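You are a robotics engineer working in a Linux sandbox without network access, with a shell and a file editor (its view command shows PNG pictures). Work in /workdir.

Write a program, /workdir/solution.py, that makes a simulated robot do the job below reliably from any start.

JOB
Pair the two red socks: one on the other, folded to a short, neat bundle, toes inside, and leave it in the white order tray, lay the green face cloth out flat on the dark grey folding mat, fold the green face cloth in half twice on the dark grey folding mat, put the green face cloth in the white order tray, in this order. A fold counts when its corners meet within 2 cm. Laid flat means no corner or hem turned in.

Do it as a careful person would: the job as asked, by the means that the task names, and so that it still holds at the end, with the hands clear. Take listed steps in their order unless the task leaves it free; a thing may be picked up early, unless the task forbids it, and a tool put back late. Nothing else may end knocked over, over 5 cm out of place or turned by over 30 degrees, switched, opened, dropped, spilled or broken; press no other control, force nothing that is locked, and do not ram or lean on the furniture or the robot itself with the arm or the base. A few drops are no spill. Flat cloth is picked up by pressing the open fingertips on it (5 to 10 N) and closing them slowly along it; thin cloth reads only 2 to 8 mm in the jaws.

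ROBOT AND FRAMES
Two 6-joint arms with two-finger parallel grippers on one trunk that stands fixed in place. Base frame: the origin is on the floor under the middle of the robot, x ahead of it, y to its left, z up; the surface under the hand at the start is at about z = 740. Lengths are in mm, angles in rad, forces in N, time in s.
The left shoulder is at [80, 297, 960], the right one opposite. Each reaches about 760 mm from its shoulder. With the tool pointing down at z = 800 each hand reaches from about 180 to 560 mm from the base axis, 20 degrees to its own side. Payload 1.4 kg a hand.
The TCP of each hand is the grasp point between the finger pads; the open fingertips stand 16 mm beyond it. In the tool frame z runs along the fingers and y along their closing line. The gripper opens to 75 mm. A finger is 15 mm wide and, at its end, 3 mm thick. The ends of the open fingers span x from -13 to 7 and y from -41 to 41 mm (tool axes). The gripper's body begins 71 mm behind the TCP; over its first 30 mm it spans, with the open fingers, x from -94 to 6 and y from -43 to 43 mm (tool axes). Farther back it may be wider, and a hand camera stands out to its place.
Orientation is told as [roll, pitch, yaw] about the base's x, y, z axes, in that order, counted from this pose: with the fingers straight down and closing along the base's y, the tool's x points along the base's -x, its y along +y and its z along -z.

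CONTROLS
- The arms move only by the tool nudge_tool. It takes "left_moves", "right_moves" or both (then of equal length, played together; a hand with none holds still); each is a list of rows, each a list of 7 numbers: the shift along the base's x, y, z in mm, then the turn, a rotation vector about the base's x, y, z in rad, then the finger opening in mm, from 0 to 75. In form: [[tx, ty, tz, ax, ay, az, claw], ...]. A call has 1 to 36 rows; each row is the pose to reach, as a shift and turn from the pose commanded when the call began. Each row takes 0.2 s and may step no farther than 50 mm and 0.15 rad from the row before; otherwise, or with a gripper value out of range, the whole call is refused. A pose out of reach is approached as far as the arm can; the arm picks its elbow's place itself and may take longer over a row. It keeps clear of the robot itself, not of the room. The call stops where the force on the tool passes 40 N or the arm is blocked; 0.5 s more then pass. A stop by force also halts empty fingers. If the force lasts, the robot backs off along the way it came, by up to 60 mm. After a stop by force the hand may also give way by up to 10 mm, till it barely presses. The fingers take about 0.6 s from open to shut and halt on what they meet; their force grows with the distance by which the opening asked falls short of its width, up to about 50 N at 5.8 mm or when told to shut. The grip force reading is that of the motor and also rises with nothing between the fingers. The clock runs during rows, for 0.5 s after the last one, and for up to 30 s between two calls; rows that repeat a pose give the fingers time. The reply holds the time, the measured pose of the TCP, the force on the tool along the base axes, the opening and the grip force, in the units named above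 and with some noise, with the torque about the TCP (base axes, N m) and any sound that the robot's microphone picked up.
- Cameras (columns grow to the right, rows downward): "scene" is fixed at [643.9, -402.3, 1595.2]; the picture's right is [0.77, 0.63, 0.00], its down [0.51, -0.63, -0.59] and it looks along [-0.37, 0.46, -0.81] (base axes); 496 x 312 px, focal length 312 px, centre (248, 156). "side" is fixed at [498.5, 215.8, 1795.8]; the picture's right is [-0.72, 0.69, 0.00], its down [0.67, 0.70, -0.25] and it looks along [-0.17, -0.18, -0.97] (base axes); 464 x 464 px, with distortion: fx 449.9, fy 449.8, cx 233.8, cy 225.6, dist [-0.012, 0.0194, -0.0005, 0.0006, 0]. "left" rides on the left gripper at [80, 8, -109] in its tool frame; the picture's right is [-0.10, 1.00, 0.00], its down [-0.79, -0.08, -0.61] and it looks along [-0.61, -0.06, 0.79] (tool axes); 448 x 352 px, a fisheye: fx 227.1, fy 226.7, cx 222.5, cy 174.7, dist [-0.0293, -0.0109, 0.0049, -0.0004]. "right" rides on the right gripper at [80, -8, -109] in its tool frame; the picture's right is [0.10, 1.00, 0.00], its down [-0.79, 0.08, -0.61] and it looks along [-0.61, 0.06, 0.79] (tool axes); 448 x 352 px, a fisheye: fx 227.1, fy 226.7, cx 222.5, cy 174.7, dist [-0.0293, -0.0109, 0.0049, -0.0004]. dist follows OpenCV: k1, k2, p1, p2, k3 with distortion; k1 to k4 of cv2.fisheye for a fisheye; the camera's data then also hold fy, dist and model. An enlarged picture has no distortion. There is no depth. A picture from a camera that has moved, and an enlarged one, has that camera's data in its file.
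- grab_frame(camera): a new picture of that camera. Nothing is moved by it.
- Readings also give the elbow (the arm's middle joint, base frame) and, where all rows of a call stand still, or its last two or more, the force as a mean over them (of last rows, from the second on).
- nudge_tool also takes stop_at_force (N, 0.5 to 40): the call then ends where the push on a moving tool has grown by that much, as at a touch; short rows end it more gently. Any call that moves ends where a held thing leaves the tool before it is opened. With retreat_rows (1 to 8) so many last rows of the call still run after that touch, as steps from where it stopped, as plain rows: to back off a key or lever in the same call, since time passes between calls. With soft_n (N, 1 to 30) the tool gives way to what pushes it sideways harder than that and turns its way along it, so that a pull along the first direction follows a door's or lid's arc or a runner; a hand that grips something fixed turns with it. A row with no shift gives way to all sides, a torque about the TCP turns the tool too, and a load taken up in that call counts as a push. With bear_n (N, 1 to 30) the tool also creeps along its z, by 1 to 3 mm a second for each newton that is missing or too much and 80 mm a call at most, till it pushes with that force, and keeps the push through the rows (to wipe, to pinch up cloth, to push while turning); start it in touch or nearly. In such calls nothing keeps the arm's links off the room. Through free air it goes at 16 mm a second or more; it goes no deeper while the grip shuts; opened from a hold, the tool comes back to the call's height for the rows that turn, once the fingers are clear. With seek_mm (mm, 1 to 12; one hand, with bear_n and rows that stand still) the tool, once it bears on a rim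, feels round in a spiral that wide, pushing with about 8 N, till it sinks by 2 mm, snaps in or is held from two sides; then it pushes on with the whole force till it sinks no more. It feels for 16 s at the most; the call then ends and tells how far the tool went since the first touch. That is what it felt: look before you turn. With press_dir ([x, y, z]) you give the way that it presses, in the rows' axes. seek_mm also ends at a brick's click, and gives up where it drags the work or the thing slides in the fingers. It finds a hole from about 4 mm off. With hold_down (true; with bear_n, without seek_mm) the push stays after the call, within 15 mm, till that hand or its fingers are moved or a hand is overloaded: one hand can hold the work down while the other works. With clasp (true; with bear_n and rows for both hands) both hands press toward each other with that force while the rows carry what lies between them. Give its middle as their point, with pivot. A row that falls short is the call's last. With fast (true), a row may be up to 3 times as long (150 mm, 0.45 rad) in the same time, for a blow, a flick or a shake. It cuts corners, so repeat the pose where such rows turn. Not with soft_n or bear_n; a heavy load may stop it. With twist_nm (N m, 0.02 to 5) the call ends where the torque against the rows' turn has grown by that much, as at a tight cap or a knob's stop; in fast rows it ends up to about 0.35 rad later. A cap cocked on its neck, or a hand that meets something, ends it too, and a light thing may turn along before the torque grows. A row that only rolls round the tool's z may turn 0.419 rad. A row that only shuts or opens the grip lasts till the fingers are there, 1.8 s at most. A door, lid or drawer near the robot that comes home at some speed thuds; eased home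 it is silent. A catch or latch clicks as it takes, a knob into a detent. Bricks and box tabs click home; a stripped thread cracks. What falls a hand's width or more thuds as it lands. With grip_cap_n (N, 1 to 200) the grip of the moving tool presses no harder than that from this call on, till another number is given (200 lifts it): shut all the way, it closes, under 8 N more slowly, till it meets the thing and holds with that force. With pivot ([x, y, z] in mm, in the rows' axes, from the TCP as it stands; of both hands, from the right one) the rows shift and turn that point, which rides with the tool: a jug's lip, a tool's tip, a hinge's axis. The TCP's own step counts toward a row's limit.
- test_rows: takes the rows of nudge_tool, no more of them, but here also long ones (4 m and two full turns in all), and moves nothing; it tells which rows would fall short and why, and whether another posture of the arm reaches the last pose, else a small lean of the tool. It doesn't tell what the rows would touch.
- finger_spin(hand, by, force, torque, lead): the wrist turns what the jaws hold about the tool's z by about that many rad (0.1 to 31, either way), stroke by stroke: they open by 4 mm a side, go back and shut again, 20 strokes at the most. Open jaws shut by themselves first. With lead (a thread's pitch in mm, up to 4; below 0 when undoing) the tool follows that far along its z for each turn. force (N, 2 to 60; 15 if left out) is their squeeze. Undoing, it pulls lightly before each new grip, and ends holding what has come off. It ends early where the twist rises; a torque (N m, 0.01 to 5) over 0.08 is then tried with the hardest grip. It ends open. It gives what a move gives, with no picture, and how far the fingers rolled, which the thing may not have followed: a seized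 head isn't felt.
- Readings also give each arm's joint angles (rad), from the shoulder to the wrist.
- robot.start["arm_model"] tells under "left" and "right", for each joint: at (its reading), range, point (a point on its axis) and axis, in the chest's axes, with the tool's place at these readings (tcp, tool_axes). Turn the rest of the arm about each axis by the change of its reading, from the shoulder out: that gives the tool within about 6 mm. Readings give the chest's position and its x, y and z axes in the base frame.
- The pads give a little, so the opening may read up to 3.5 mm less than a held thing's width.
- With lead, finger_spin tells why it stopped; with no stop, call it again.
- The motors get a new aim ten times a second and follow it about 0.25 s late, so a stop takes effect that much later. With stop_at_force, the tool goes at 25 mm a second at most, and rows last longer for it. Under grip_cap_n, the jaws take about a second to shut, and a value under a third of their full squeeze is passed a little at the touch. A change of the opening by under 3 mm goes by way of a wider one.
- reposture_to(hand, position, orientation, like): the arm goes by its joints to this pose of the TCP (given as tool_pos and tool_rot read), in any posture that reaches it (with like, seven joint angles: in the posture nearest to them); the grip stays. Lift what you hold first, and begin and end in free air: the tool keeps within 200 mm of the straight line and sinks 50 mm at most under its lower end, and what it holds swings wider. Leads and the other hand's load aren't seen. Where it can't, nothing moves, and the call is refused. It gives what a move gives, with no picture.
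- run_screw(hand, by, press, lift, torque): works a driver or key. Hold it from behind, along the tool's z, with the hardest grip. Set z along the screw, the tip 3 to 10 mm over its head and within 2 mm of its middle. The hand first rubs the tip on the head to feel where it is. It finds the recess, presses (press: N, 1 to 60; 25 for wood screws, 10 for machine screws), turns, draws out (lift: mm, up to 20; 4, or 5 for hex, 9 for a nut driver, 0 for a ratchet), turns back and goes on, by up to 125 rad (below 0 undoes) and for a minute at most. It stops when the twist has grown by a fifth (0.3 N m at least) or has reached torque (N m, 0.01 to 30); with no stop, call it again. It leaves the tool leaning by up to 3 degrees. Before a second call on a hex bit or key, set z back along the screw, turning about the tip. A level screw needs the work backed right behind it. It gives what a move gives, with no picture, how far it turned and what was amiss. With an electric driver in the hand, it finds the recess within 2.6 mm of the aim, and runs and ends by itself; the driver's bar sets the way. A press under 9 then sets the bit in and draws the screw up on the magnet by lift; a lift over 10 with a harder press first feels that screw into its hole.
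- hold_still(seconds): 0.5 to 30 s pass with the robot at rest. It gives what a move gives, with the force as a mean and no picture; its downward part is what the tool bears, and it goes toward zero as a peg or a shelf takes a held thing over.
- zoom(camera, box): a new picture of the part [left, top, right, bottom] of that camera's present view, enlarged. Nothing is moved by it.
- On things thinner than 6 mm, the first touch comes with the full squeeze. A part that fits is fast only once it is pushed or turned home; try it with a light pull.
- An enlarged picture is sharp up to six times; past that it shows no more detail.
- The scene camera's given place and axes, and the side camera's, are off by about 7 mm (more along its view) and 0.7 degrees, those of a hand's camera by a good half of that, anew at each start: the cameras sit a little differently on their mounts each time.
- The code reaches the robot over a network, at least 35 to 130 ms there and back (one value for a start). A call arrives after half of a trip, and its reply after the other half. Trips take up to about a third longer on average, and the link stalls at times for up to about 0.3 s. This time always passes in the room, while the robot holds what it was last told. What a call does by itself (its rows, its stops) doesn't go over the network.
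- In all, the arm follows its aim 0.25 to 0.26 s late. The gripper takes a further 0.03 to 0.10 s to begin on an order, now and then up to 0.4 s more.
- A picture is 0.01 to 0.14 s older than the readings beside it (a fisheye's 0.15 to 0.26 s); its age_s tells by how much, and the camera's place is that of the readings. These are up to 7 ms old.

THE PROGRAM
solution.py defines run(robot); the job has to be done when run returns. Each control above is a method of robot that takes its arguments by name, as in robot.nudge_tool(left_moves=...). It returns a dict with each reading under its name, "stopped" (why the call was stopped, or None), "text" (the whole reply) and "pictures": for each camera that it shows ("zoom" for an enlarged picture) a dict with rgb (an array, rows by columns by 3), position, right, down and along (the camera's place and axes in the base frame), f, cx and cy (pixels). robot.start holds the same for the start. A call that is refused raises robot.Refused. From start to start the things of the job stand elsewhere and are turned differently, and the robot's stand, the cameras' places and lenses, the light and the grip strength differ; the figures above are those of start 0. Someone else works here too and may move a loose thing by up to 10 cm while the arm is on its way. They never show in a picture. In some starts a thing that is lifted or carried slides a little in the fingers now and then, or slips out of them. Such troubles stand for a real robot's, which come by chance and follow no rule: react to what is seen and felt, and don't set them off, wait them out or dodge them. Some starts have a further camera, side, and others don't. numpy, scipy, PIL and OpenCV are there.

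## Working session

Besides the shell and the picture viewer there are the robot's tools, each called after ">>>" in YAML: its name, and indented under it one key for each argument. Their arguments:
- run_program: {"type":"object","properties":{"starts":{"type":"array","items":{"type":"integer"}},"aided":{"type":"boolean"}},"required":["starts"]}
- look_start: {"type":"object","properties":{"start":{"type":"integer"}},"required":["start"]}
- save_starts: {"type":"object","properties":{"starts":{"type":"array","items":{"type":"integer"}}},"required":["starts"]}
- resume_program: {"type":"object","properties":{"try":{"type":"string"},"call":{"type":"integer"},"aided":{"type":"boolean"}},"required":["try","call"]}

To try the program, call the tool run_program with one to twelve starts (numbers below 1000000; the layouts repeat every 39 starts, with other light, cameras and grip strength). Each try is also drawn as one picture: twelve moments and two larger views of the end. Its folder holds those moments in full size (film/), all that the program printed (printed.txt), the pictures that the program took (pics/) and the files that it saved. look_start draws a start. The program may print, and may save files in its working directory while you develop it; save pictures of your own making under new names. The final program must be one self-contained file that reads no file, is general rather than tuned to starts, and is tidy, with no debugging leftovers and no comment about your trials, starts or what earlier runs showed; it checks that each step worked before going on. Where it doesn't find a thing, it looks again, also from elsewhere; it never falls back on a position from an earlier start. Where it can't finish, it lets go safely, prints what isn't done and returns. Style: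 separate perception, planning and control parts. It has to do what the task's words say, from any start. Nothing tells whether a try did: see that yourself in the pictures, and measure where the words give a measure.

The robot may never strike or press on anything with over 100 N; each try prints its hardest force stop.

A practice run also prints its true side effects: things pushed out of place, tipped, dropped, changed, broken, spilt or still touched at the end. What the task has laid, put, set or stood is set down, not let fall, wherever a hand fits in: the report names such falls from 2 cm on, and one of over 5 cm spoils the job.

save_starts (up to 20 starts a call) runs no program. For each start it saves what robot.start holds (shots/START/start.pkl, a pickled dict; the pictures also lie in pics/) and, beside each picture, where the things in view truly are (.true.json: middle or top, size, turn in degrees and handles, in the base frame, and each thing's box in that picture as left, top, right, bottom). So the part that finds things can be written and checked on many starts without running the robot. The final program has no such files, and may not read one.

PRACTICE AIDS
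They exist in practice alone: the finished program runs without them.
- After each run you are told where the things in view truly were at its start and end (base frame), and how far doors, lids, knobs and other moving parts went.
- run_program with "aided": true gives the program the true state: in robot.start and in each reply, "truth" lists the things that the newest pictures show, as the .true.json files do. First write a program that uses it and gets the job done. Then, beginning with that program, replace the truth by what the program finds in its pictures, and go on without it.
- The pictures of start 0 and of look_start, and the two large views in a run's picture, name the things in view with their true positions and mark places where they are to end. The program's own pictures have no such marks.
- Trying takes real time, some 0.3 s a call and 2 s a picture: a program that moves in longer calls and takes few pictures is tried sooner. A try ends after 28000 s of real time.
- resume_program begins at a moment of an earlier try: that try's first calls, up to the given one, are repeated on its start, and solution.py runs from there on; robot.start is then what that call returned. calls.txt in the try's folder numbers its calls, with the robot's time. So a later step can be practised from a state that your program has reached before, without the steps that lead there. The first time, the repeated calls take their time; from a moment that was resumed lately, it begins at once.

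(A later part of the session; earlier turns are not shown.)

```bash
cd /workdir; cat src/p0_head.py src/p4_plan.py
```

```text
"""Pairs two socks, lays out and folds a face cloth, and puts both in the order tray.

Lengths are in mm and angles in rad, in the robot's base frame.
"""
from collections import namedtuple
from contextlib import suppress
from itertools import combinations, permutations, product

import cv2
import numpy as np
from scipy import ndimage, sparse
from scipy.optimize import least_squares
from scipy.sparse.csgraph import dijkstra
from scipy.spatial import cKDTree
from scipy.spatial.transform import Rotation

HANDS = ("left", "right")
SIDE = {"left": 1.0, "right": -1.0}
MAT_Z = 742.0                       # height of the work surface
TRAY_HEIGHT = 40.0
TRAY_SIZE = (340.0, 210.0)
TRAY_WALL = 6.0
CLOTH_SIDE = 278.0
SOCK_LENGTH = 308.0
SOCK_WIDTH = 62.0
THINNEST = 1.2                      # the jaws read more than this with any fabric in them
TIP = np.array([3.0, 0.0, 16.0])    # middle between the fingertips, in the tool frame
UP = np.array([0.0, 0.0, 1.0])


class Unfinished(Exception):
    """A step of the job could not be done."""


class Setback(Exception):
    """A manoeuvre went wrong; it can be tried again after a new look."""


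class OutOfReach(Setback):
    """An arm has fallen short of a pose."""


class Blocked(Setback):
    """A hand has met something hard."""


# ======================================================================================
# Geometry
# ======================================================================================

Pose = namedtuple("Pose", "p R")


def turn(vector):
    vector = np.asarray(vector, float)
    if vector.ndim == 1:
        return cv2.Rodrigues(vector)[0]
    return Rotation.from_rotvec(vector.reshape(-1, 3)).as_matrix().reshape(vector.shape + (3,))


def turn_vector(matrix):
    return Rotation.from_matrix(matrix).as_rotvec()


def length(v):
    return np.linalg.norm(v, axis=-1)


def dot(a, b):
    return (a * b).sum(-1)


def unit(v):
    return v / (np.linalg.norm(v, axis=-1, keepdims=True) + 1e-9)


def heading(v):
    return np.arctan2(v[..., 1], v[..., 0])


def direction(angle):
    return np.stack([np.cos(angle), np.sin(angle)], -1)


def left_of(v):
    return np.stack([-v[..., 1], v[..., 0]], -1)


def turned(v, angle):
    return np.cos(angle) * v + np.sin(angle) * left_of(v)


def wrap(angle, period=2 * np.pi):
    return (angle + period / 2) % period - period / 2


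def at_height(xy, z):
    xy = np.asarray(xy, float)[..., :2]
    return np.concatenate([xy, np.full(xy.shape[:-1] + (1,), float(z))], -1)


def level(xy):
    return at_height(xy, 0)


def tool_at(tip):
    """The TCP's pose for a pose of the fingertips."""
    return Pose(tip.p - tip.R @ TIP, tip.R)


def tool_axes(yaw, lean=0.0):
    """Tool turned by yaw about the vertical, its fingers leaning that way; the closing line is level."""
    return turn(np.multiply.outer(yaw, UP)) @ turn(np.multiply.outer(lean, [0, -1, 0])) @ np.diag([-1.0, 1.0, -1.0])


class Rect(namedtuple("Rect", "x y yaw long wide")):
    """A rectangle on the table."""

    @property
    def centre(self):
        return np.array([self.x, self.y])

    @property
    def axes(self):
        return np.array([direction(self.yaw), direction(self.yaw + np.pi / 2)])

    @property
    def corners(self):
        signs = np.array([[-1, -1], [1, -1], [1, 1], [-1, 1]])
        return self.centre + (signs * [self.long / 2, self.wide / 2]) @ self.axes

    def margin(self, points):
        """How far inside the rectangle the points lie."""
        local = (np.asarray(points)[..., :2] - self.centre) @ self.axes.T
        return (np.array([self.long, self.wide]) / 2 - np.abs(local)).min(-1)

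    @staticmethod
    def around(points):
        (x, y), (a, b), degrees = cv2.minAreaRect(np.asarray(points, np.float32))
        yaw = np.radians(degrees) + (np.pi / 2 if b > a else 0)
        return Rect(x, y, wrap(yaw, np.pi), max(a, b), min(a, b))


class View:
    """A picture with the camera that took it."""

    def __init__(self, picture):
        self.rgb = picture["rgb"]
        self.position = np.array(picture["position"], float)
        u, _, v = np.linalg.svd([picture["right"], picture["down"], picture["along"]])
        self.axes = u @ v
        self.focal = np.array([picture["f"], picture.get("fy", picture["f"])])
        self.middle = np.array([picture["cx"], picture["cy"]]) - 0.5
        self.dist = picture.get("dist")
        self.fisheye = picture.get("model") == "fisheye"

    def placed(self, position, axes):
        view = View.__new__(View)
        view.__dict__.update(self.__dict__, position=position, axes=axes)
        return view

    def _distort(self, xy):
        if self.dist is None:
            return xy
        r2 = (xy ** 2).sum(-1, keepdims=True)
        if self.fisheye:
            return xy * (1 + r2 * np.polyval(self.dist[::-1], r2))
        k1, k2, p1, p2, k3 = self.dist
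        cross = 2 * xy[..., :1] * xy[..., 1:]
        return xy * (1 + r2 * (k1 + r2 * (k2 + r2 * k3))) + cross * [p1, p2] + (r2 + 2 * xy ** 2) * [p2, p1]

    def pixels(self, points):
        q = (np.asarray(points, float) - self.position) @ self.axes.T
        if self.fisheye:
            xy = unit(q[..., :2]) * np.arctan2(length(q[..., :2]), q[..., 2])[..., None]
        else:
            xy = q[..., :2] / np.maximum(q[..., 2:], 1e-3)
        return self._distort(xy) * self.focal + self.middle

    def rays(self, pixels):
        seen = (np.asarray(pixels, float) - self.middle) / self.focal
        xy = seen
        for _ in range(0 if self.dist is None else 6):
            xy = xy + seen - self._distort(xy)
        if self.fisheye:
            angle = length(xy)[..., None]
            return np.concatenate([unit(xy) * np.sin(angle), np.cos(angle)], -1) @ self.axes
        return unit(np.concatenate([xy, np.ones_like(xy[..., :1])], -1)) @ self.axes

    def on_plane(self, pixels, z):
        rays = self.rays(pixels)
        return (self.position + rays * (z - self.position[2]) / rays[..., 2:])[..., :2]

    def sample(self, image, points):
        """Values of an image of this view at points in space; NaN outside the picture."""
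        uv = self.pixels(points)
        return ndimage.map_coordinates(np.asarray(image, np.float32), [uv[..., 1], uv[..., 0]],
                                       order=1, cval=np.nan)


class Grid:
    """A square-celled map of a part of the table; columns run along x and rows along y."""

    def __init__(self, low, high, cell):
        self.low, self.cell = np.asarray(low, float), cell
        self.xy = np.stack(np.meshgrid(np.arange(low[0], high[0], cell), np.arange(low[1], high[1], cell)), -1)

    def warp(self, view, z):
        uv = view.pixels(at_height(self.xy, z)).astype(np.float32)
        return cv2.remap(view.rgb, uv[..., 0], uv[..., 1], cv2.INTER_LINEAR)

    def place(self, cells):
        return self.low + np.asarray(cells, float) * self.cell

    def cells(self, xy):
        return (np.asarray(xy, float)[..., :2] - self.low) / self.cell

    def outline(self, mask):
        """The outer contour of a mask's largest part, anticlockwise."""
        contours, _ = cv2.findContours(mask.astype(np.uint8), cv2.RETR_EXTERNAL, cv2.CHAIN_APPROX_NONE)
        contour = max(contours, key=cv2.contourArea)
        return self.place(contour[::1 if cv2.contourArea(contour, True) > 0 else -1, 0])


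class Kinematics:
    """An arm: a swing, three pitch joints, a sideways wrist joint and a roll. Poses may be stacked."""

    # Balls that cover the fingers, the gripper and its camera (tool frame), then the wrist and the forearm.
    GRIPPER = np.array([[-6, 0, -20], [-22, 30, -92], [-22, -30, -92], [-74, 32, -92], [-74, -32, -92],
                        [-44, 0, -140], [35, 0, -125], [92, 0, -122]])
    RADII = np.array([24, 28, 28, 30, 30, 32, 14, 16, 36, 38, 40, 40, 40, 40])

    def __init__(self, model, chest):
        used = [i for i, axis in enumerate(model["axis"]) if length(np.array(axis)) > 0.5]
        points = np.array(model["point"])[used] + chest
        R = Rotation.from_matrix(np.array(model["tool_axes"]).T).as_matrix()
        knuckle = points[5] + R[:, 2] * ((points[4] - points[5]) @ R[:, 2])
        self.base = at_height(points[0], points[1, 2])
        self.shoulder = length(points[1] - self.base)
        self.links = length(np.diff([*points[1:4], knuckle], axis=0))
        self.knuckle = R.T @ (knuckle - model["tcp"] - chest)
        rest = self._bends(np.array([*points[1:4], knuckle]), unit(points[1] - self.base))
        self.limits = (np.array(model["range"]) - np.array(model["at"])[:, None])[used[1:4]] + rest[:, None]
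        self.most_roll = model["range"][used[5]][1]
        self.shift = np.zeros(3)        # of the true wrist from where it is read

    @staticmethod
    def _bends(joints, out):
        links = np.diff(joints, axis=-2)
        return wrap(np.diff(np.arctan2(-links[..., 2], dot(links, out[..., None, :])), axis=-1, prepend=0))

    def _elbow_slack(self, span, out, as_read):
        """How much more the elbow may straighten. Near full stretch, true or as read, the readings are worthless."""
        error, (upper, fore, _) = dot(out, self.shift), self.links
        span = span + np.maximum(0.2 * error, -1.5 * error) + as_read * error
        return np.arccos(np.clip((span ** 2 - upper ** 2 - fore ** 2) / (2 * upper * fore), -1, 1)) - 0.2

    def solve(self, tool, as_read=False):
        """The places of shoulder, elbow, wrist and knuckle, the least angle to a pitch limit, and the roll."""
        knuckle, fingers = tool.p + tool.R @ self.knuckle, tool.R[..., 2]
        out = unit((knuckle - self.base) * [1, 1, 0])
        across = np.cross(UP, out)
        link = unit(fingers - dot(fingers, across)[..., None] * across)
        shoulder, wrist = self.base + self.shoulder * out, knuckle - self.links[2] * link
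        span, way = length(wrist - shoulder)[..., None], unit(wrist - shoulder)
        along = (span ** 2 + self.links[0] ** 2 - self.links[1] ** 2) / (2 * span)
        elbow = shoulder + along * way + np.sqrt(np.maximum(self.links[0] ** 2 - along ** 2, 0)) * np.cross(way, across)
        joints = np.stack([shoulder, elbow, wrist, knuckle], -2)
        bends = self._bends(joints, out)
        slack = np.minimum(bends - self.limits[:, 0], self.limits[:, 1] - bends).min(-1)
        slack = np.minimum(slack, self._elbow_slack(span[..., 0], out, as_read))
        back = np.cross(across, link)
        return joints, slack, np.arctan2(-dot(back, tool.R[..., 1]), dot(back, tool.R[..., 0]))

    def jacobian(self, tool):
        joints = self.solve(tool)[0]
        across = unit(np.cross(UP, joints[0] - self.base))
        axes = np.array([UP, across, across, across, unit(np.cross(across, tool.R[:, 2])), tool.R[:, 2]])
        return np.vstack([np.cross(axes, tool.p - np.array([self.base, *joints, joints[3]])).T, axes.T])

    def balls(self, tool):
        joints = self.solve(tool)[0]
        shoulder, elbow, wrist, knuckle = np.moveaxis(joints, -2, 0)
        motor = knuckle + 85 * unit(np.cross(tool.R[..., 2], np.cross(UP, shoulder - self.base)))
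        arm = np.stack([motor] + [wrist + share * (elbow - wrist) for share in np.linspace(0, 1, 5)], -2)
        return np.concatenate([tool.p[..., None, :] + self.GRIPPER @ np.swapaxes(tool.R, -1, -2), arm], -2)


# ======================================================================================
# Planning: where the hands can go
# ======================================================================================

YAWS = np.radians(np.arange(-180, 180, 5.0))
LEANS = np.arange(-0.49, 0.71, 0.07)

LEVEL = np.zeros(3)
CAMERA = np.array([80.0, 0.0, -109.0])      # in the tool frame
CLEAR_VIEW = 0.235                          # the middle of what a hand's camera sees past the fingers, off their line

Grip = namedtuple("Grip", "p yaw lean tilt")    # a pose of the fingertips
Wish = namedtuple("Wish", "p yaws tilt span")   # a point for one finger, a cost for each yaw, the way to the other finger
Plan = namedtuple("Plan", "cost first last")    # each hand's Grip for taking and for setting down
NO_PLAN = Plan(np.inf, None, None)


def cheapest(plans):
    return min(plans, key=lambda plan: plan.cost, default=NO_PLAN)


def tip_pose(grip):
    return Pose(np.asarray(grip.p, float), turn(grip.tilt) @ tool_axes(grip.yaw, grip.lean))


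def tilted(way, angle):
    """The turn that tips the top of a hand toward the way."""
    return level(left_of(way)) * angle


def skews(way):
    """For each yaw, the angle from the way to the closing line."""
    return wrap(YAWS + np.pi / 2 - heading(way), np.pi)


def closing_along(way, weight, most=np.pi):
    """A cost for each yaw that favours a closing line along the way."""
    return np.where(np.abs(skews(way)) < most, weight * skews(way) ** 2, np.inf)


class Space:
    """Finds poses that the arms reach, clear of the robot, of each other, of the bench and of the tray."""

    def __init__(self, chains):
        self.chains = chains
        self.tray = None
        self.caution = 8.0      # the least room between a finger and the tray

    def _off_robot(self, balls):
        """Distance from the beam that carries the arms and from the shoulders on it."""
        x, y, z = np.moveaxis(balls[..., :10, :], -1, 0)
        beam = length(np.maximum(np.stack([x - 168, np.abs(y) - 470, z - 935], -1), 0))
        shoulder = length(np.stack([x - 60, np.abs(y) - 300, z - 960], -1)) - 80
        return (np.minimum(beam, shoulder) - Kinematics.RADII[:10]).min(-1)

    def _off_bench(self, balls):
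        balls, radii = balls[..., 1:9, :], Kinematics.RADII[1:9]
        floor = MAT_Z + TRAY_HEIGHT * (self.tray.margin(balls) > -radii - 10)
        return (balls[..., 2] - radii - floor).min(-1)

    def _off_tray(self, tip, span):
        """Distance of the open fingers' lower parts from the tray's wall."""
        outer = np.sign(tip.R[..., :2, 1] @ span)[..., None, None]
        below_rim = MAT_Z + TRAY_HEIGHT + 3 - tip.p[2]
        sides = np.array([[x, y, -up] for up in (0, below_rim) for x in (-10 - up / 4, 10) for y in (-4, length(span) + 4)])
        sides = np.where([False, True, False], outer * sides, sides)
        inside = self.tray.margin(tip.p + sides @ np.swapaxes(tip.R, -1, -2))
        return np.maximum(inside.min(-1) - TRAY_WALL, -inside.max(-1))

    def eased(self, hand, tool):
        """The pose itself or, where the arm cannot take it, one close by."""
        chain = self.chains[hand]
        inward = unit((chain.base - tool.p) * [1, 1, 0])
        roll = chain.solve(tool)[2]
        tool = Pose(tool.p, tool.R @ turn(UP * (np.clip(roll, 0.1 - chain.most_roll, chain.most_roll - 0.1) - roll)))
        tilts = turn(np.multiply.outer(sorted(np.arange(-25, 65) * 0.02, key=abs), np.cross(UP, inward))) @ tool.R
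        points = tool.p + (tool.R - tilts) @ TIP
        for pull in range(0, 200, 5):
            _, slack, roll = chain.solve(Pose(points + pull * inward, tilts), as_read=True)
< truncated lines 368-415 >
... wrings the thing least.
        """
        wrung = {hand: stiffness * (YAWS - end[:, None]) ** 2 for hand, end in ends.items()}
        later = {hand: (self.costs(hand, wish).min(1) + wrung[hand]).min(1) for hand, wish in places.items()}
        first, cost = self.hold({hand: wish._replace(yaws=wish.yaws + later[hand]) for hand, wish in picks.items()})
        if np.isinf(cost):
            return NO_PLAN
        last, more = self.hold({hand: wish._replace(yaws=wish.yaws + wrung[hand][YAWS == first[hand].yaw][0])
                                for hand, wish in places.items()})
        return Plan(cost + more, first, last)

    def lookout(self, outline):
        """The hand, and the pose of its fingertips, whose camera shows the outline best from above."""
        yaws, tilts = np.meshgrid(YAWS, np.arange(0, 0.9, 0.05))
        middle = at_height(Rect.around(outline).centre, MAT_Z)
        distance = np.maximum(260, 2.9 * (np.abs(direction(yaws) @ (outline - middle[:2]).T).max(-1) + 22))
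        lens = CAMERA + np.multiply.outer(distance, [-np.sin(CLEAR_VIEW), 0, np.cos(CLEAR_VIEW)])
        hand = HANDS[int(middle[1] < 0)]
        chain = self.chains[hand]
        R = turn(np.multiply.outer(tilts, np.cross(unit((middle - chain.base) * [1, 1, 0]), UP)))
        R = R @ tool_axes(yaws, -CLEAR_VIEW)
        tool = Pose(middle - (R @ lens[..., None])[..., 0], R)
        _, slack, roll = chain.solve(tool)
        fits = (slack > 0.12) & (np.abs(roll) < chain.most_roll - 0.25) & (self._off_robot(chain.balls(tool)) > 20)
        cost = tilts + distance / 500 + 0.03 * np.abs(yaws) + 10 * ~fits
        k = np.unravel_index(cost.argmin(), cost.shape)
        return hand, Pose(tool.p[k] + R[k] @ TIP, R[k])


# ======================================================================================
# Planning: taking fabric by an edge
# ======================================================================================

Edge = namedtuple("Edge", "p out")      # a point on a fabric's edge, and the way that leads off the fabric there

# One finger stands depth inside the edge and the other margin outside it, the hand tipped outward by tilt.
# The edge is carried over an arch that is sag lower than the fabric allows, and let go at height, tipped by back.
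# With all the layers in the jaws, these read at least thick.
Style = namedtuple("Style", "depth margin tilt sag height back thick lead", defaults=(THINNEST, 8.0))
LAYING = Style(24, 9, 0.08, 0, 755, 0.4)
FIRST_FOLD = Style(24, 9, 0.1, 12, 756, 0.3)
SECOND_FOLD = Style(22, 12, 0.15, 20, 762, 0.55, 2.9)
PACKET = Style(30, 12, 0.25, 0, 760, 0.45, 4.2, 3)
SOCK = Style(20, 9, 0.1, 0, 760, 0.3)
TOE_FOLD = Style(30, 12, 0.15, 8, 768, 0.3)
CUFF_FOLD = Style(32, 12, 0.15, 4, 780, 0.4)
BUNDLE = Style(40, 14, 0.17, 0, 764, 0.3, 4.2)

EdgePlan = namedtuple("EdgePlan", "cost first last style edges goals")


def dearer(plan, by):
    return plan._replace(cost=plan.cost + by)


def plan_edges(space, style, edges, goals, twist=None, stiffness=3.0):
    """How each hand takes its edge and brings it to its goal, where it is tipped less if it must be.

    The fabric is turned by twist on the way or, with no twist given, folded over, which mirrors the grip.
    """
    if twist is None:
        ends = {hand: YAWS + wrap(heading(goals[hand].out) - heading(out), np.pi) - 2 * skews(out)
                for hand, (_, out) in edges.items()}
    else:
        ends = dict.fromkeys(edges, YAWS + twist)
    picks = {hand: Wish(at_height(p - style.depth * out, MAT_Z), closing_along(out, 2.0, 0.6),
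                        tilted(out, style.tilt), (style.depth + style.margin) * out) for hand, (p, out) in edges.items()}
    best = NO_PLAN
    for less in (0, 0.5, 1):
        if best.cost > 2 * less:
            back = (1 - less) * style.back
            places = {hand: Wish(at_height(p - style.depth * out, style.height), closing_along(out, 0.5),
                                 tilted(out, back), 22 * out) for hand, (p, out) in goals.items()}
            plan = EdgePlan(*space.carry(picks, places, ends, stiffness), style._replace(back=back), edges, goals)
            best = cheapest([best, dearer(plan, 2 * less)])
    return best


def plan_one_hand(space, style, edge, goal, twist=None, stiffness=3.0):
    """The best way for either hand to bring the edge to the goal."""
    return cheapest(plan_edges(space, style, {hand: edge}, {hand: goal}, twist, stiffness) for hand in HANDS)


def arch(first, last, top, count=8):
    """Poses along a pointed arch from one grip to another."""
    poses = []
    for angle in np.linspace(0, np.pi, count + 1)[1:]:
        share = (1 - np.cos(angle)) / 2
        rise = top * (np.sin(angle) + 1 - abs(np.cos(angle))) / 2
        p, *attitude = (a + share * (b - a) for a, b in zip(first, last))
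        poses.append(tip_pose(Grip(p + rise * UP, *attitude)))
    return poses


# ======================================================================================
# Planning: the socks
# ======================================================================================

def toe_edge(sock, angle=0.0):
    """The edge at the toe, or so far round the toe's curve toward the sole."""
    ahead = -sock.at(0)[1]
    out = turned(ahead, angle * np.sign(left_of(ahead) @ sock.bulge))
    return Edge(sock.toe + (out - ahead) * sock.width / 2, out)


def cuff_edge(sock, sideways=False):
    """The edge at the cuff's end, or close to it on the side away from the heel."""
    way = sock.at(sock.size)[1]
    out = -left_of(way) * np.sign(left_of(way) @ sock.bulge)
    return Edge(sock.cuff - 24 * way + out * sock.width / 2, out) if sideways else Edge(sock.cuff, way)


def plan_stack(space, socks):
    """Both hands take one sock at its ends and lay it on the other. Returns the plan and the lower sock."""
    best = (NO_PLAN, None)
    for angle, sideways, (upper, lower) in product((0, 0.35, 0.7, -0.7, -1.57), (False, True), permutations(socks)):
        twist = wrap(heading(lower.cuff - lower.toe) - heading(upper.cuff - upper.toe))
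        hands = HANDS if lower.toe[1] > lower.cuff[1] else HANDS[::-1]
        edges, goals = ({hand: (toe_edge(sock, angle), cuff_edge(sock, sideways))[hands.index(hand)] for hand in HANDS}
                        for sock in (upper, lower))
        awkward = 2 * abs(angle) + sideways + abs(lower.heel[0] - 450) / 60
        awkward += max(0, space.tray.margin(lower.points).max() + 35) / 10
        if awkward < best[0].cost and abs(twist) < 1.6 and goals["left"].p[1] - goals["right"].p[1] > 100:
            plan = dearer(plan_edges(space, SOCK, edges, goals, twist), awkward)
            best = (plan, lower) if plan.cost < best[0].cost else best
    return best


def plan_toe_fold(space, pair):
    """The toes are laid just past the heels."""
    crease, onward = (pair.at(pair.size - share * SOCK_LENGTH)[0] for share in (0.68, 0.36))
    way = unit(onward - crease)
    return plan_one_hand(space, TOE_FOLD, toe_edge(pair), Edge(crease + (length(pair.toe - crease) - 10) * way, way))


def plan_cuff_fold(space, pair):
    """The cuffs are laid over the toes, right up to the first fold."""
    way = unit(pair.toe - pair.at(0.45 * pair.size)[0])
    return cheapest(dearer(plan_one_hand(space, style, cuff_edge(pair), Edge(pair.toe + 8 * way, way)), cramped)
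                    for cramped, style in ((0, CUFF_FOLD), (0.4, CUFF_FOLD._replace(margin=6, tilt=0.03))))


def plan_spread(space, sight, sock, others, mat, chance):
    """One hand takes a sock by an end, or else by any edge, and lays it out across a free part of the mat."""
    way = direction(chance.uniform(-np.pi, np.pi))
    plans = []
    for edge, side, doubt in ((toe_edge(sock), -1, 0.2), (cuff_edge(sock), 1, 0), (Edge(sight.rim(way), way), 1, 3)):
        doubt += chance.normal(0, 0.3)
        for x in range(-120, 121, 60):
            lane = np.linspace(mat.centre + [x, 130 * side], mat.centre + [x, -150 * side], 8)
            crowded = max(0, 100 - cKDTree(others).query(lane)[0].min()) if len(others) else 0
            goal = Edge(lane[0], unit(lane[0] - lane[-1]))
            plan = plan_one_hand(space, SOCK, edge, goal, wrap(heading(goal.out) - heading(edge.out)))
            plans.append(dearer(plan, doubt + crowded / 10 + abs(lane[0, 0] - 430) / 300))
    return cheapest(plans)


def plan_bundle(space, bundle, cuffward):
    """A hand takes all layers of the bundle at the cuffs' ends and lays it as far back in the tray as it reaches."""
    tray, best = space.tray, NO_PLAN
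    for back, angle in product(range(95, -61, -15), (0, 0.6, -0.6)):
        out, awkward = turned(-cuffward, angle), (95 - back) / 30 + 3 * abs(angle)
        edge = Edge(bundle.rim(out), out)
        for way in (-tray.axes[0], -tray.axes[1], tray.axes[1]):
            if awkward < best.cost:
                goal = Edge(tray.centre + back * tray.axes[0] + length(edge.p - bundle.centre) * way, way)
                plan = plan_edges(space, BUNDLE, {"left": edge}, {"left": goal}, wrap(heading(way) - heading(out)))
                best = cheapest([best, dearer(plan, awkward + 0.2 * (1 - way @ out))])
    return best


# ======================================================================================
# Planning: the face cloth
# ======================================================================================

def cloth_place(mat, tray):
    """The square on the mat, within reach and clear of the tray, where the cloth is to lie."""
    def badness(square):
        rim = np.concatenate([np.linspace(a, b, 12) for a, b in zip(square.corners, np.roll(square.corners, 1, 0))])
        return (3 * max(0, 6 - mat.margin(rim).min()) + 2 * max(0, 32 + tray.margin(rim).max())
                + 0.3 * abs(square.x - 420) + 0.2 * abs(square.y - mat.y))

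    return min((Rect(*(mat.centre + shift), mat.yaw, CLOTH_SIDE, CLOTH_SIDE)
                for shift in product(range(-60, 61, 2), range(-100, 21, 4))), key=badness)


def hem_at(corner, out):
    """The point close to a corner on that one of its two hems which faces most the given way."""
    normal, along = max(permutations([turned(-corner.inward, sign * np.pi / 4) for sign in (-1, 1)]),
                        key=lambda hems: hems[0] @ out)
    return Edge(corner.p - 16 * along, normal)


def plan_draw(space, heap, goal, leading, chance):
    """One hand takes the heap by a corner, best by one that lies the leading way, or else by any edge."""
    options = [(2 + chance.random(), Edge(heap.rim(way), way)) for way in direction(chance.uniform(0, 7) + np.arange(6))]
    for corner, sign in product(find_corners(heap.outline), (-1, 1)):
        cost = chance.normal(0, 0.1) - 0.3 * corner.score - (corner.p - heap.centre) @ leading / 28000
        options.append((cost, hem_at(corner, sign * left_of(corner.inward))))
    best = NO_PLAN
    for cost, edge in sorted(options, key=lambda option: option[0]):
        if cost < best.cost:
            plan = plan_one_hand(space, LAYING, edge, goal, wrap(heading(goal.out) - heading(edge.out)), 0.1)
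            best = cheapest([best, plan._replace(cost=cost + 0.5 * plan.cost)])
    return best


def plan_drag(space, heap, place, chance):
    """The heap is drawn across the middle of its place."""
    way = unit(place.centre - heap.centre)
    return plan_draw(space, heap, Edge(place.centre + 115 * way, way), place.centre - heap.centre, chance)


def plan_shake_out(space, heap, place, chance):
    """The heap is hung up, so that it falls open, and laid down toward the robot."""
    return plan_draw(space, heap, Edge(place.centre - 150 * place.axes[0], -place.axes[0]), np.zeros(2), chance)


def plan_lift(space, heap, place, chance):
    """Two grips, best at neighbouring corners, by which the cloth is hung up and laid on its place."""
    pairs = []
    for left, right in permutations(find_corners(heap.outline), 2):
        line = left.p - right.p
        span, aside = length(line) / CLOTH_SIDE, (heap.outline - left.p) @ left_of(unit(line))
        if 0.63 < span < 1.08 and line[1] > 60:
            cost = min(aside.max(), -aside.min()) / 60 - left.score - right.score - 0.7 * span
            cost += 0.2 * (np.pi / 2 - heading(line)) ** 2 + max(0, 130 - line[1]) / 60 + chance.normal(0, 0.07)
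            pairs.append((cost, left, right, -left_of(unit(line)) * np.sign(aside.max() + aside.min())))
    goals = {hand: Edge(place.centre + [-CLOTH_SIDE / 2 - 10, 123 * SIDE[hand]] @ place.axes, -place.axes[0]) for hand in HANDS}
    best = NO_PLAN
    for cost, left, right, out in sorted(pairs, key=lambda pair: pair[0])[:8]:
        if cost < best.cost:
            plan = plan_edges(space, LAYING, {"left": hem_at(left, out), "right": hem_at(right, out)}, goals,
                              np.pi / 2 - heading(left.p - right.p), 0.4)
            best = cheapest([best, plan._replace(cost=cost + 0.3 * plan.cost)])
    return best


def plan_second_fold(space, corners):
    """One hand takes the middle of a short side of the folded cloth and lays it on the other."""
    right, left = (corners[0] + corners[1]) / 2, (corners[2] + corners[3]) / 2
    return cheapest(plan_one_hand(space, SECOND_FOLD, Edge(a, unit(a - b)), Edge(b, unit(b - a)))
                    for a, b in permutations((left, right)))


def corner_edge(corner, out, aside, angle, inset):
    """The edge so far from a corner of the hem that faces out; with an angle, it is taken across the corner."""
    return Edge(corner - inset * aside, np.cos(angle) * out + np.sin(angle) * aside)


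def plan_first_fold(space, corners):
    """Both hands lay the far hem on the near one; they hold it as close to its corners as they can."""
    near_right, far_right, far_left, near_left = corners
    out = unit(far_left + far_right - near_left - near_right)
    holds = {}
    for hand, far, near in (("left", far_left, near_left), ("right", far_right, near_right)):
        options, aside = [], SIDE[hand] * left_of(out)
        for angle, inset, awkward in ((0, 16, 0), (0.35, 9, 0.1), (0.7, 2, 0.3), (0, 34, 1)):
            hold = corner_edge(far, out, aside, angle, inset), corner_edge(near, -out, aside, angle, inset)
            options.append((awkward + plan_edges(space, FIRST_FOLD, *({hand: edge} for edge in hold)).cost, hold))
        holds[hand] = min(options, key=lambda option: option[0])[1]
    return plan_edges(space, FIRST_FOLD, *({hand: holds[hand][k] for hand in HANDS} for k in (0, 1)))


def plan_packet(space, corners, spine):
    """A hand takes the folded cloth by its last crease, the spine, and lays it in the near end of the tray."""
    tray, sides = space.tray, zip(corners, np.roll(corners, -1, 0))
    edge = max((Edge((a + b) / 2, left_of(unit(a - b))) for a, b in sides), key=lambda edge: edge.out @ spine)
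    goal = Edge(tray.centre + [30 - tray.long / 2, 0] @ tray.axes, -tray.axes[0])
    return plan_one_hand(space, PACKET, edge, goal, wrap(heading(goal.out) - heading(edge.out)), 1.0)
```

```bash
cd /workdir; cat src/p6_job.py
```

```text
# ======================================================================================
# Control: manoeuvres with fabric
# ======================================================================================

HANGING = 1060.0        # height of the fingertips at which the cloth or a sock hangs free


class Handling:
    """Carries out plans. Each manoeuvre begins and ends with parked hands, or raises a Setback."""

    def __init__(self, body, eyes):
        self.body, self.eyes = body, eyes

    def _take_edges(self, sight, plan):
        """The inner finger stays on the fabric while the outer one scoops the edge up against it.

        The edges are lifted a little, and put back unless all their layers have come along.
        Returns how far from their planned points on the fabric the fingers touched.
        """
        body, span = self.body, plan.style.depth + plan.style.margin
        outs = {hand: unit(tip_pose(grip).R[:2, 1]) for hand, grip in plan.first.items()}
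        outs = {hand: out * np.sign(out @ plan.edges[hand].out) for hand, out in outs.items()}
        grips = {hand: grip._replace(p=grip.p + level(outs[hand]) * span / 2) for hand, grip in plan.first.items()}
        body.hover(grips, span)
        grips = self.eyes.recheck(sight, grips)
        body.touch(grips)
        misses = {hand: (body.arms[hand].tip.p - grip.p)[:2] for hand, grip in grips.items()}
        body.pinch({hand: -out * (span / 2 + plan.style.lead) for hand, out in outs.items()})
        taken = {hand: body.arms[hand].tip.p for hand in outs}
        body.move({hand: [Way(taken[hand] - 6 * level(out) + 28 * UP)] for hand, out in outs.items()}, speed=100, rest=1)
        if not all(body.holds(hand, plan.style.thick) for hand in outs):
            self._leave_edges(plan._replace(goals=plan.edges),
                              {hand: taken[hand] + 8 * level(out) + 12 * UP for hand, out in outs.items()}, 1)
            raise Setback("the fabric is not in the fingers")
        return misses

    def _leave_edges(self, plan, targets, tries=3):
        """Sets the edges down, opens with the lower finger still and draws the fingers out along themselves."""
        body, ways = self.body, {}
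        body.close_in(targets, tries)
        for hand in targets:
            aim, out = body.arms[hand].aim, level(plan.goals[hand].out)
            p = aim.p + 3 * UP - 15 * aim.R[:, 1] * np.sign(aim.R[:, 1] @ out) * min(1, 2 * plan.style.back)
            ways[hand] = [Way(p, gap=30), Way(p + 10 * out - 15 * aim.R[:, 2]), Way(p + 10 * out - 50 * aim.R[:, 2])]
        body.move(ways, speed=[80, 150, 150])
        body.park(list(targets))

    def fold(self, sight, plan):
        """Leads the edges over an arch to their goals; where the fingers took them a little off, so they are left."""
        targets, arches = {}, {}
        for hand, miss in self._take_edges(sight, plan).items():
            out, onward = plan.edges[hand].out, plan.goals[hand].out
            first, last = plan.first[hand], plan.last[hand]
            targets[hand] = last.p + level((miss @ out) * onward - (miss @ left_of(out)) * left_of(onward))
            first = first._replace(p=first.p + level(miss))
            top = length(targets[hand] - first.p) / 2 - plan.style.sag
            arches[hand] = [Way(*pose) for pose in arch(first, last._replace(p=targets[hand] + 8 * UP), top)[1:]]
        self.body.move(arches, speed=[120] + [150] * 4 + [120] * 2, rest=1)
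        self._leave_edges(plan, targets)

    def drag(self, sight, plan):
        """Draws the fabric along the bench by one point of its edge."""
        (hand, first), (last,) = *plan.first.items(), plan.last.values()
        way = unit(last.p - first.p)
        self._take_edges(sight, plan)
        self.body.move({hand: [Way(first.p + 30 * way + 50 * UP), Way(last.p - 30 * way + 30 * UP, tip_pose(last).R),
                               Way(last.p + 4 * UP)]}, speed=[200, 200, 120], rest=1)
        self._leave_edges(plan, {hand: last.p}, 1)

    def stack(self, sight, plan, bulge):
        """Lays a sock on the other. Its heel hangs down, so it touches first and trails toward the bulge."""
        body, hang = self.body, ((sight.points - np.mean([grip.p[:2] for grip in plan.first.values()], 0)) @ bulge).max()
        misses = self._take_edges(sight, plan)
        targets = {hand: plan.last[hand].p + level(misses[hand]) for hand in HANDS}
        body.move({hand: [Way(plan.first[hand].p + level(bulge) * 0.4 * hang + UP * (hang + 25))]
                   + [Way(targets[hand] + level(bulge) * aside * hang + UP * (up * hang + 6), tip_pose(plan.last[hand]).R)
                      for aside, up in ((0.9, 1.05), (0.8, 0.65), (0.3, 0.2), (0, 0))] for hand in HANDS},
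                  speed=[150, 150, 100, 100, 100], rest=1)
        self._leave_edges(plan, targets)

    def lay_out(self, sight, plan):
        """Hangs the cloth up by two corners, pulls the hem between them straight and lays it down toward the robot."""
        body = self.body
        self._take_edges(sight, plan)
        middle, ahead = (plan.last["left"].p + plan.last["right"].p) / 2, -level(plan.goals["left"].out)

        def half_span():
            return length(body.arms["left"].tip.p - body.arms["right"].tip.p) / 2

        def point(hand, forward, z):
            aside = SIDE[hand] * half - max(0, half - 128)      # a long hem gives way from the tray
            return at_height(middle + forward * ahead + aside * np.cross(UP, ahead), z)

        half = min(half_span(), 120) - 6
        raised = {hand: tip_pose(grip._replace(tilt=tilted(-ahead[:2], 0.6))).R for hand, grip in plan.last.items()}
        body.move({hand: [Way(plan.first[hand].p + 60 * UP), Way(point(hand, 250, HANGING), raised[hand])] for hand in HANDS})
        while half < 200:
            half += 12
            body.move({hand: [Way(point(hand, 250, HANGING))] for hand in HANDS}, speed=80, rest=1)
            if half - half_span() > 9:
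                half = half_span() + 3
                break
        body.check_hold(HANDS)
        body.move({hand: [Way(point(hand, 380, HANGING - 20))] for hand in HANDS}, speed=150, rest=3)
        targets = {hand: point(hand, 0, plan.style.height) for hand in HANDS}
        body.move({hand: [Way(point(hand, 70, 775), tip_pose(plan.last[hand]).R), Way(targets[hand] + 4 * UP)] for hand in HANDS},
                  speed=[170, 100], rest=1)
        self._leave_edges(plan, targets)

    def _hang_up(self, sight, plan, hang):
        """Lifts a thing by one edge till it hangs, and brings it over the place where its far end is to lie."""
        (hand, first), (last,) = *plan.first.items(), plan.last.values()
        inward, ahead = level(sight.centre - first.p[:2]), -level(plan.goals[hand].out)
        over = MAT_Z + TRAY_HEIGHT + hang + 35
        self._take_edges(sight, plan)
        self.body.move({hand: [Way(first.p + inward + 0.8 * hang * UP), Way(at_height(first.p + 1.6 * inward, over)),
                               Way(at_height(last.p + hang * ahead, over), tip_pose(last).R)]}, speed=130, rest=1)

    def _lay_down(self, plan, hang, shift=LEVEL):
        """Lowers a hanging thing on its far end and lays it down from there."""
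        (hand, last), = plan.last.items()
        target, ahead = last.p + shift, -level(plan.goals[hand].out)
        ways = [Way(at_height(target + hang * ahead, self.body.arms[hand].aim.p[2]))]
        ways += [Way(target + hang * (on * ahead + up * UP) + 8 * UP) for on, up in ((1, 0.9), (0.25, 0.17), (0, 0))]
        self.body.move({hand: ways}, speed=110, rest=1)
        self._leave_edges(plan, {hand: target})

    def spread(self, sight, plan):
        """Hangs a sock or the cloth up by one point, so that it falls open, and lays it down at full length."""
        self._hang_up(sight, plan, SOCK_LENGTH - 40)
        self._lay_down(plan, SOCK_LENGTH - 40)

    def stow(self, sight, plan):
        """Carries a folded thing, hanging by one side, to the tray, which may have been moved meanwhile."""
        (hand, first), = plan.first.items()
        hang = ((first.p[:2] - sight.points) @ plan.edges[hand].out).max()
        self._hang_up(sight, plan, hang)
        self._lay_down(plan, hang, self.eyes.tray_shift())


# ======================================================================================
# The job
# ======================================================================================

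class Job:
    """Each step looks at the bench, says whether its work is done and, if not, makes one move toward it."""

    def __init__(self, robot):
        self.body = Body(robot)
        self.space = self.body.space
        self.eyes = Eyes(self.body)
        self.handling = Handling(self.body, self.eyes)
        self.chance = np.random.default_rng(0)
        self.sock_folds = None      # once the socks are paired, the number of folds made in them
        self.cuffward = None        # and the way from their toes to their cuffs
        self.folds = None           # once the cloth has lain flat, the number of folds made in it
        self.spine = None           # and the side on which its second crease lies

    @property
    def mat(self):
        return self.body.calibration.mat

    def prepare(self):
        self.body.park()
        self.eyes.calibrate()
        return True

    def keep_at(self, step, moves, failure):
        for _ in range(moves):
            try:
                if step():
                    return
            except Setback as setback:
                if isinstance(setback, Blocked):
                    self.space.caution = min(self.space.caution + 5, 18)
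                self.body.let_go()
        raise Unfinished(failure)

    def in_tray(self, sight):
        return np.percentile(self.space.tray.margin(sight.points), 1) > -4

    def socks_still_stowed(self):
        return all(map(self.in_tray, self.eyes.find(red_mask, "the socks", MAT_Z + 13)))

    def sock_step(self):
        self.eyes.tray()
        sights = self.eyes.find(red_mask, "the socks", MAT_Z + 6 + 3.5 * (self.sock_folds or 0))
        if len(sights) == 1 and self.sock_folds is not None:
            sight = sights[0] = self.eyes.from_above(sights[0])
            if self.sock_folds == 2 and is_bundle(sight):
                if self.in_tray(sight):
                    return True
                return self.carry_out(self.handling.stow, sight, plan_bundle(self.space, sight, self.cuffward))
            pair = read_sock(sight, self.cuffward)
            if is_pair(sight, pair):
                toes_out = pair.size > 0.87 * SOCK_LENGTH
                plan = (plan_toe_fold if toes_out else plan_cuff_fold)(self.space, pair)
                if np.isfinite(plan.cost):
                    self.sock_folds = 1 if toes_out else 2
                    self.cuffward = unit((pair.cuff if toes_out else pair.at(0.45 * pair.size)[0]) - pair.toe)
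                    return self.handling.fold(sight, plan)
        self.sock_folds = 0 if len(sights) == 1 and self.sock_folds is not None else None
        self.cuffward = None
        socks = [read_sock(sight) for sight in sights]
        if len(socks) == 2 and all(map(is_flat_sock, sights, socks)):
            plan, lower = plan_stack(self.space, socks)
            if np.isfinite(plan.cost):
                self.sock_folds, self.cuffward = 0, unit(lower.cuff - lower.toe)
                return self.handling.stack(sights[socks[0] is lower], plan, lower.bulge)
        return self.sort_socks(sights, socks)

    def sort_socks(self, sights, socks):
        """Lays out anew the sock that lies worst."""
        def neatness(k):
            lie = (socks[k].cuff[1] - socks[k].toe[1]) / 600
            return is_flat_sock(sights[k], socks[k]) + lie + self.chance.normal(0, 0.1)

        k = min(range(len(socks)), key=neatness)
        others = np.concatenate([sight.points[::20] for sight in sights if len(sights) == 1 or sight is not sights[k]])
        plan = plan_spread(self.space, sights[k], socks[k], others, self.mat, self.chance)
        return self.carry_out(self.handling.spread, sights[k], plan)

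    def cloth_step(self):
        self.eyes.tray()
        sight = self.eyes.find(green_mask, "the face cloth", MAT_Z + 2 + 2.5 * (self.folds or 0))[0]
        if self.folds is not None or sight.area > 0.85 * CLOTH_SIDE ** 2:
            sight = self.eyes.from_above(sight)
        corners, place = four_corners(sight.outline), cloth_place(self.mat, self.space.tray)
        on_mat = self.mat.margin(corners).min() > -5
        if is_folded(sight, corners, 0) and on_mat:
            self.folds = 0
            plan = plan_first_fold(self.space, corners)
            if np.isfinite(plan.cost):
                return self.handling.fold(sight, plan)
        elif self.folds in (0, 1) and is_folded(sight, corners, 1):
            self.folds = 1
            plan = plan_second_fold(self.space, corners)
            if np.isfinite(plan.cost):
                self.spine = next(iter(plan.edges.values())).out
                return self.handling.fold(sight, plan)
        elif self.folds in (1, 2) and is_folded(sight, corners, 2):
            self.folds = 2
            if self.in_tray(sight):
                return True
            return self.carry_out(self.handling.stow, sight, plan_packet(self.space, corners, self.spine))
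        doubled, self.folds = self.folds is not None and sight.area < 0.62 * CLOTH_SIDE ** 2, None
        return self.open_out(sight, place, doubled)

    def open_out(self, sight, place, doubled):
        """Makes one move toward a cloth that lies flat on its place."""
        in_tray = self.space.tray.margin(sight.points).max() > 0
        if not in_tray and length(sight.centre - place.centre) > 170:
            return self.carry_out(self.handling.drag, sight, plan_drag(self.space, sight, place, self.chance))
        if not in_tray and not doubled and sight.area > self.chance.uniform(0.3, 0.5) * CLOTH_SIDE ** 2:
            plan = plan_lift(self.space, sight, place, self.chance)
            if np.isfinite(plan.cost):
                return self.handling.lay_out(sight, plan)
        return self.carry_out(self.handling.spread, sight, plan_shake_out(self.space, sight, place, self.chance))

    @staticmethod
    def carry_out(manoeuvre, sight, plan):
        if np.isinf(plan.cost):
            raise Setback("there is no way to reach it")
        manoeuvre(sight, plan)


def run(robot):
    job = Job(robot)
    try:
        job.keep_at(job.prepare, 3, "nothing is done: the robot could not take its bearings")
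        job.keep_at(job.sock_step, 20, "the socks are not paired and in the tray, and the face cloth is not done")
        job.eyes.mat()
        job.keep_at(job.cloth_step, 30, "the face cloth is not folded and in the tray")
        job.keep_at(job.socks_still_stowed, 2, "the socks have not stayed in the tray")
    except Unfinished as reason:
        job.body.let_go()
        print("Not done:", reason)
    else:
        print("Done: the socks and the face cloth are folded and in the tray.")
```

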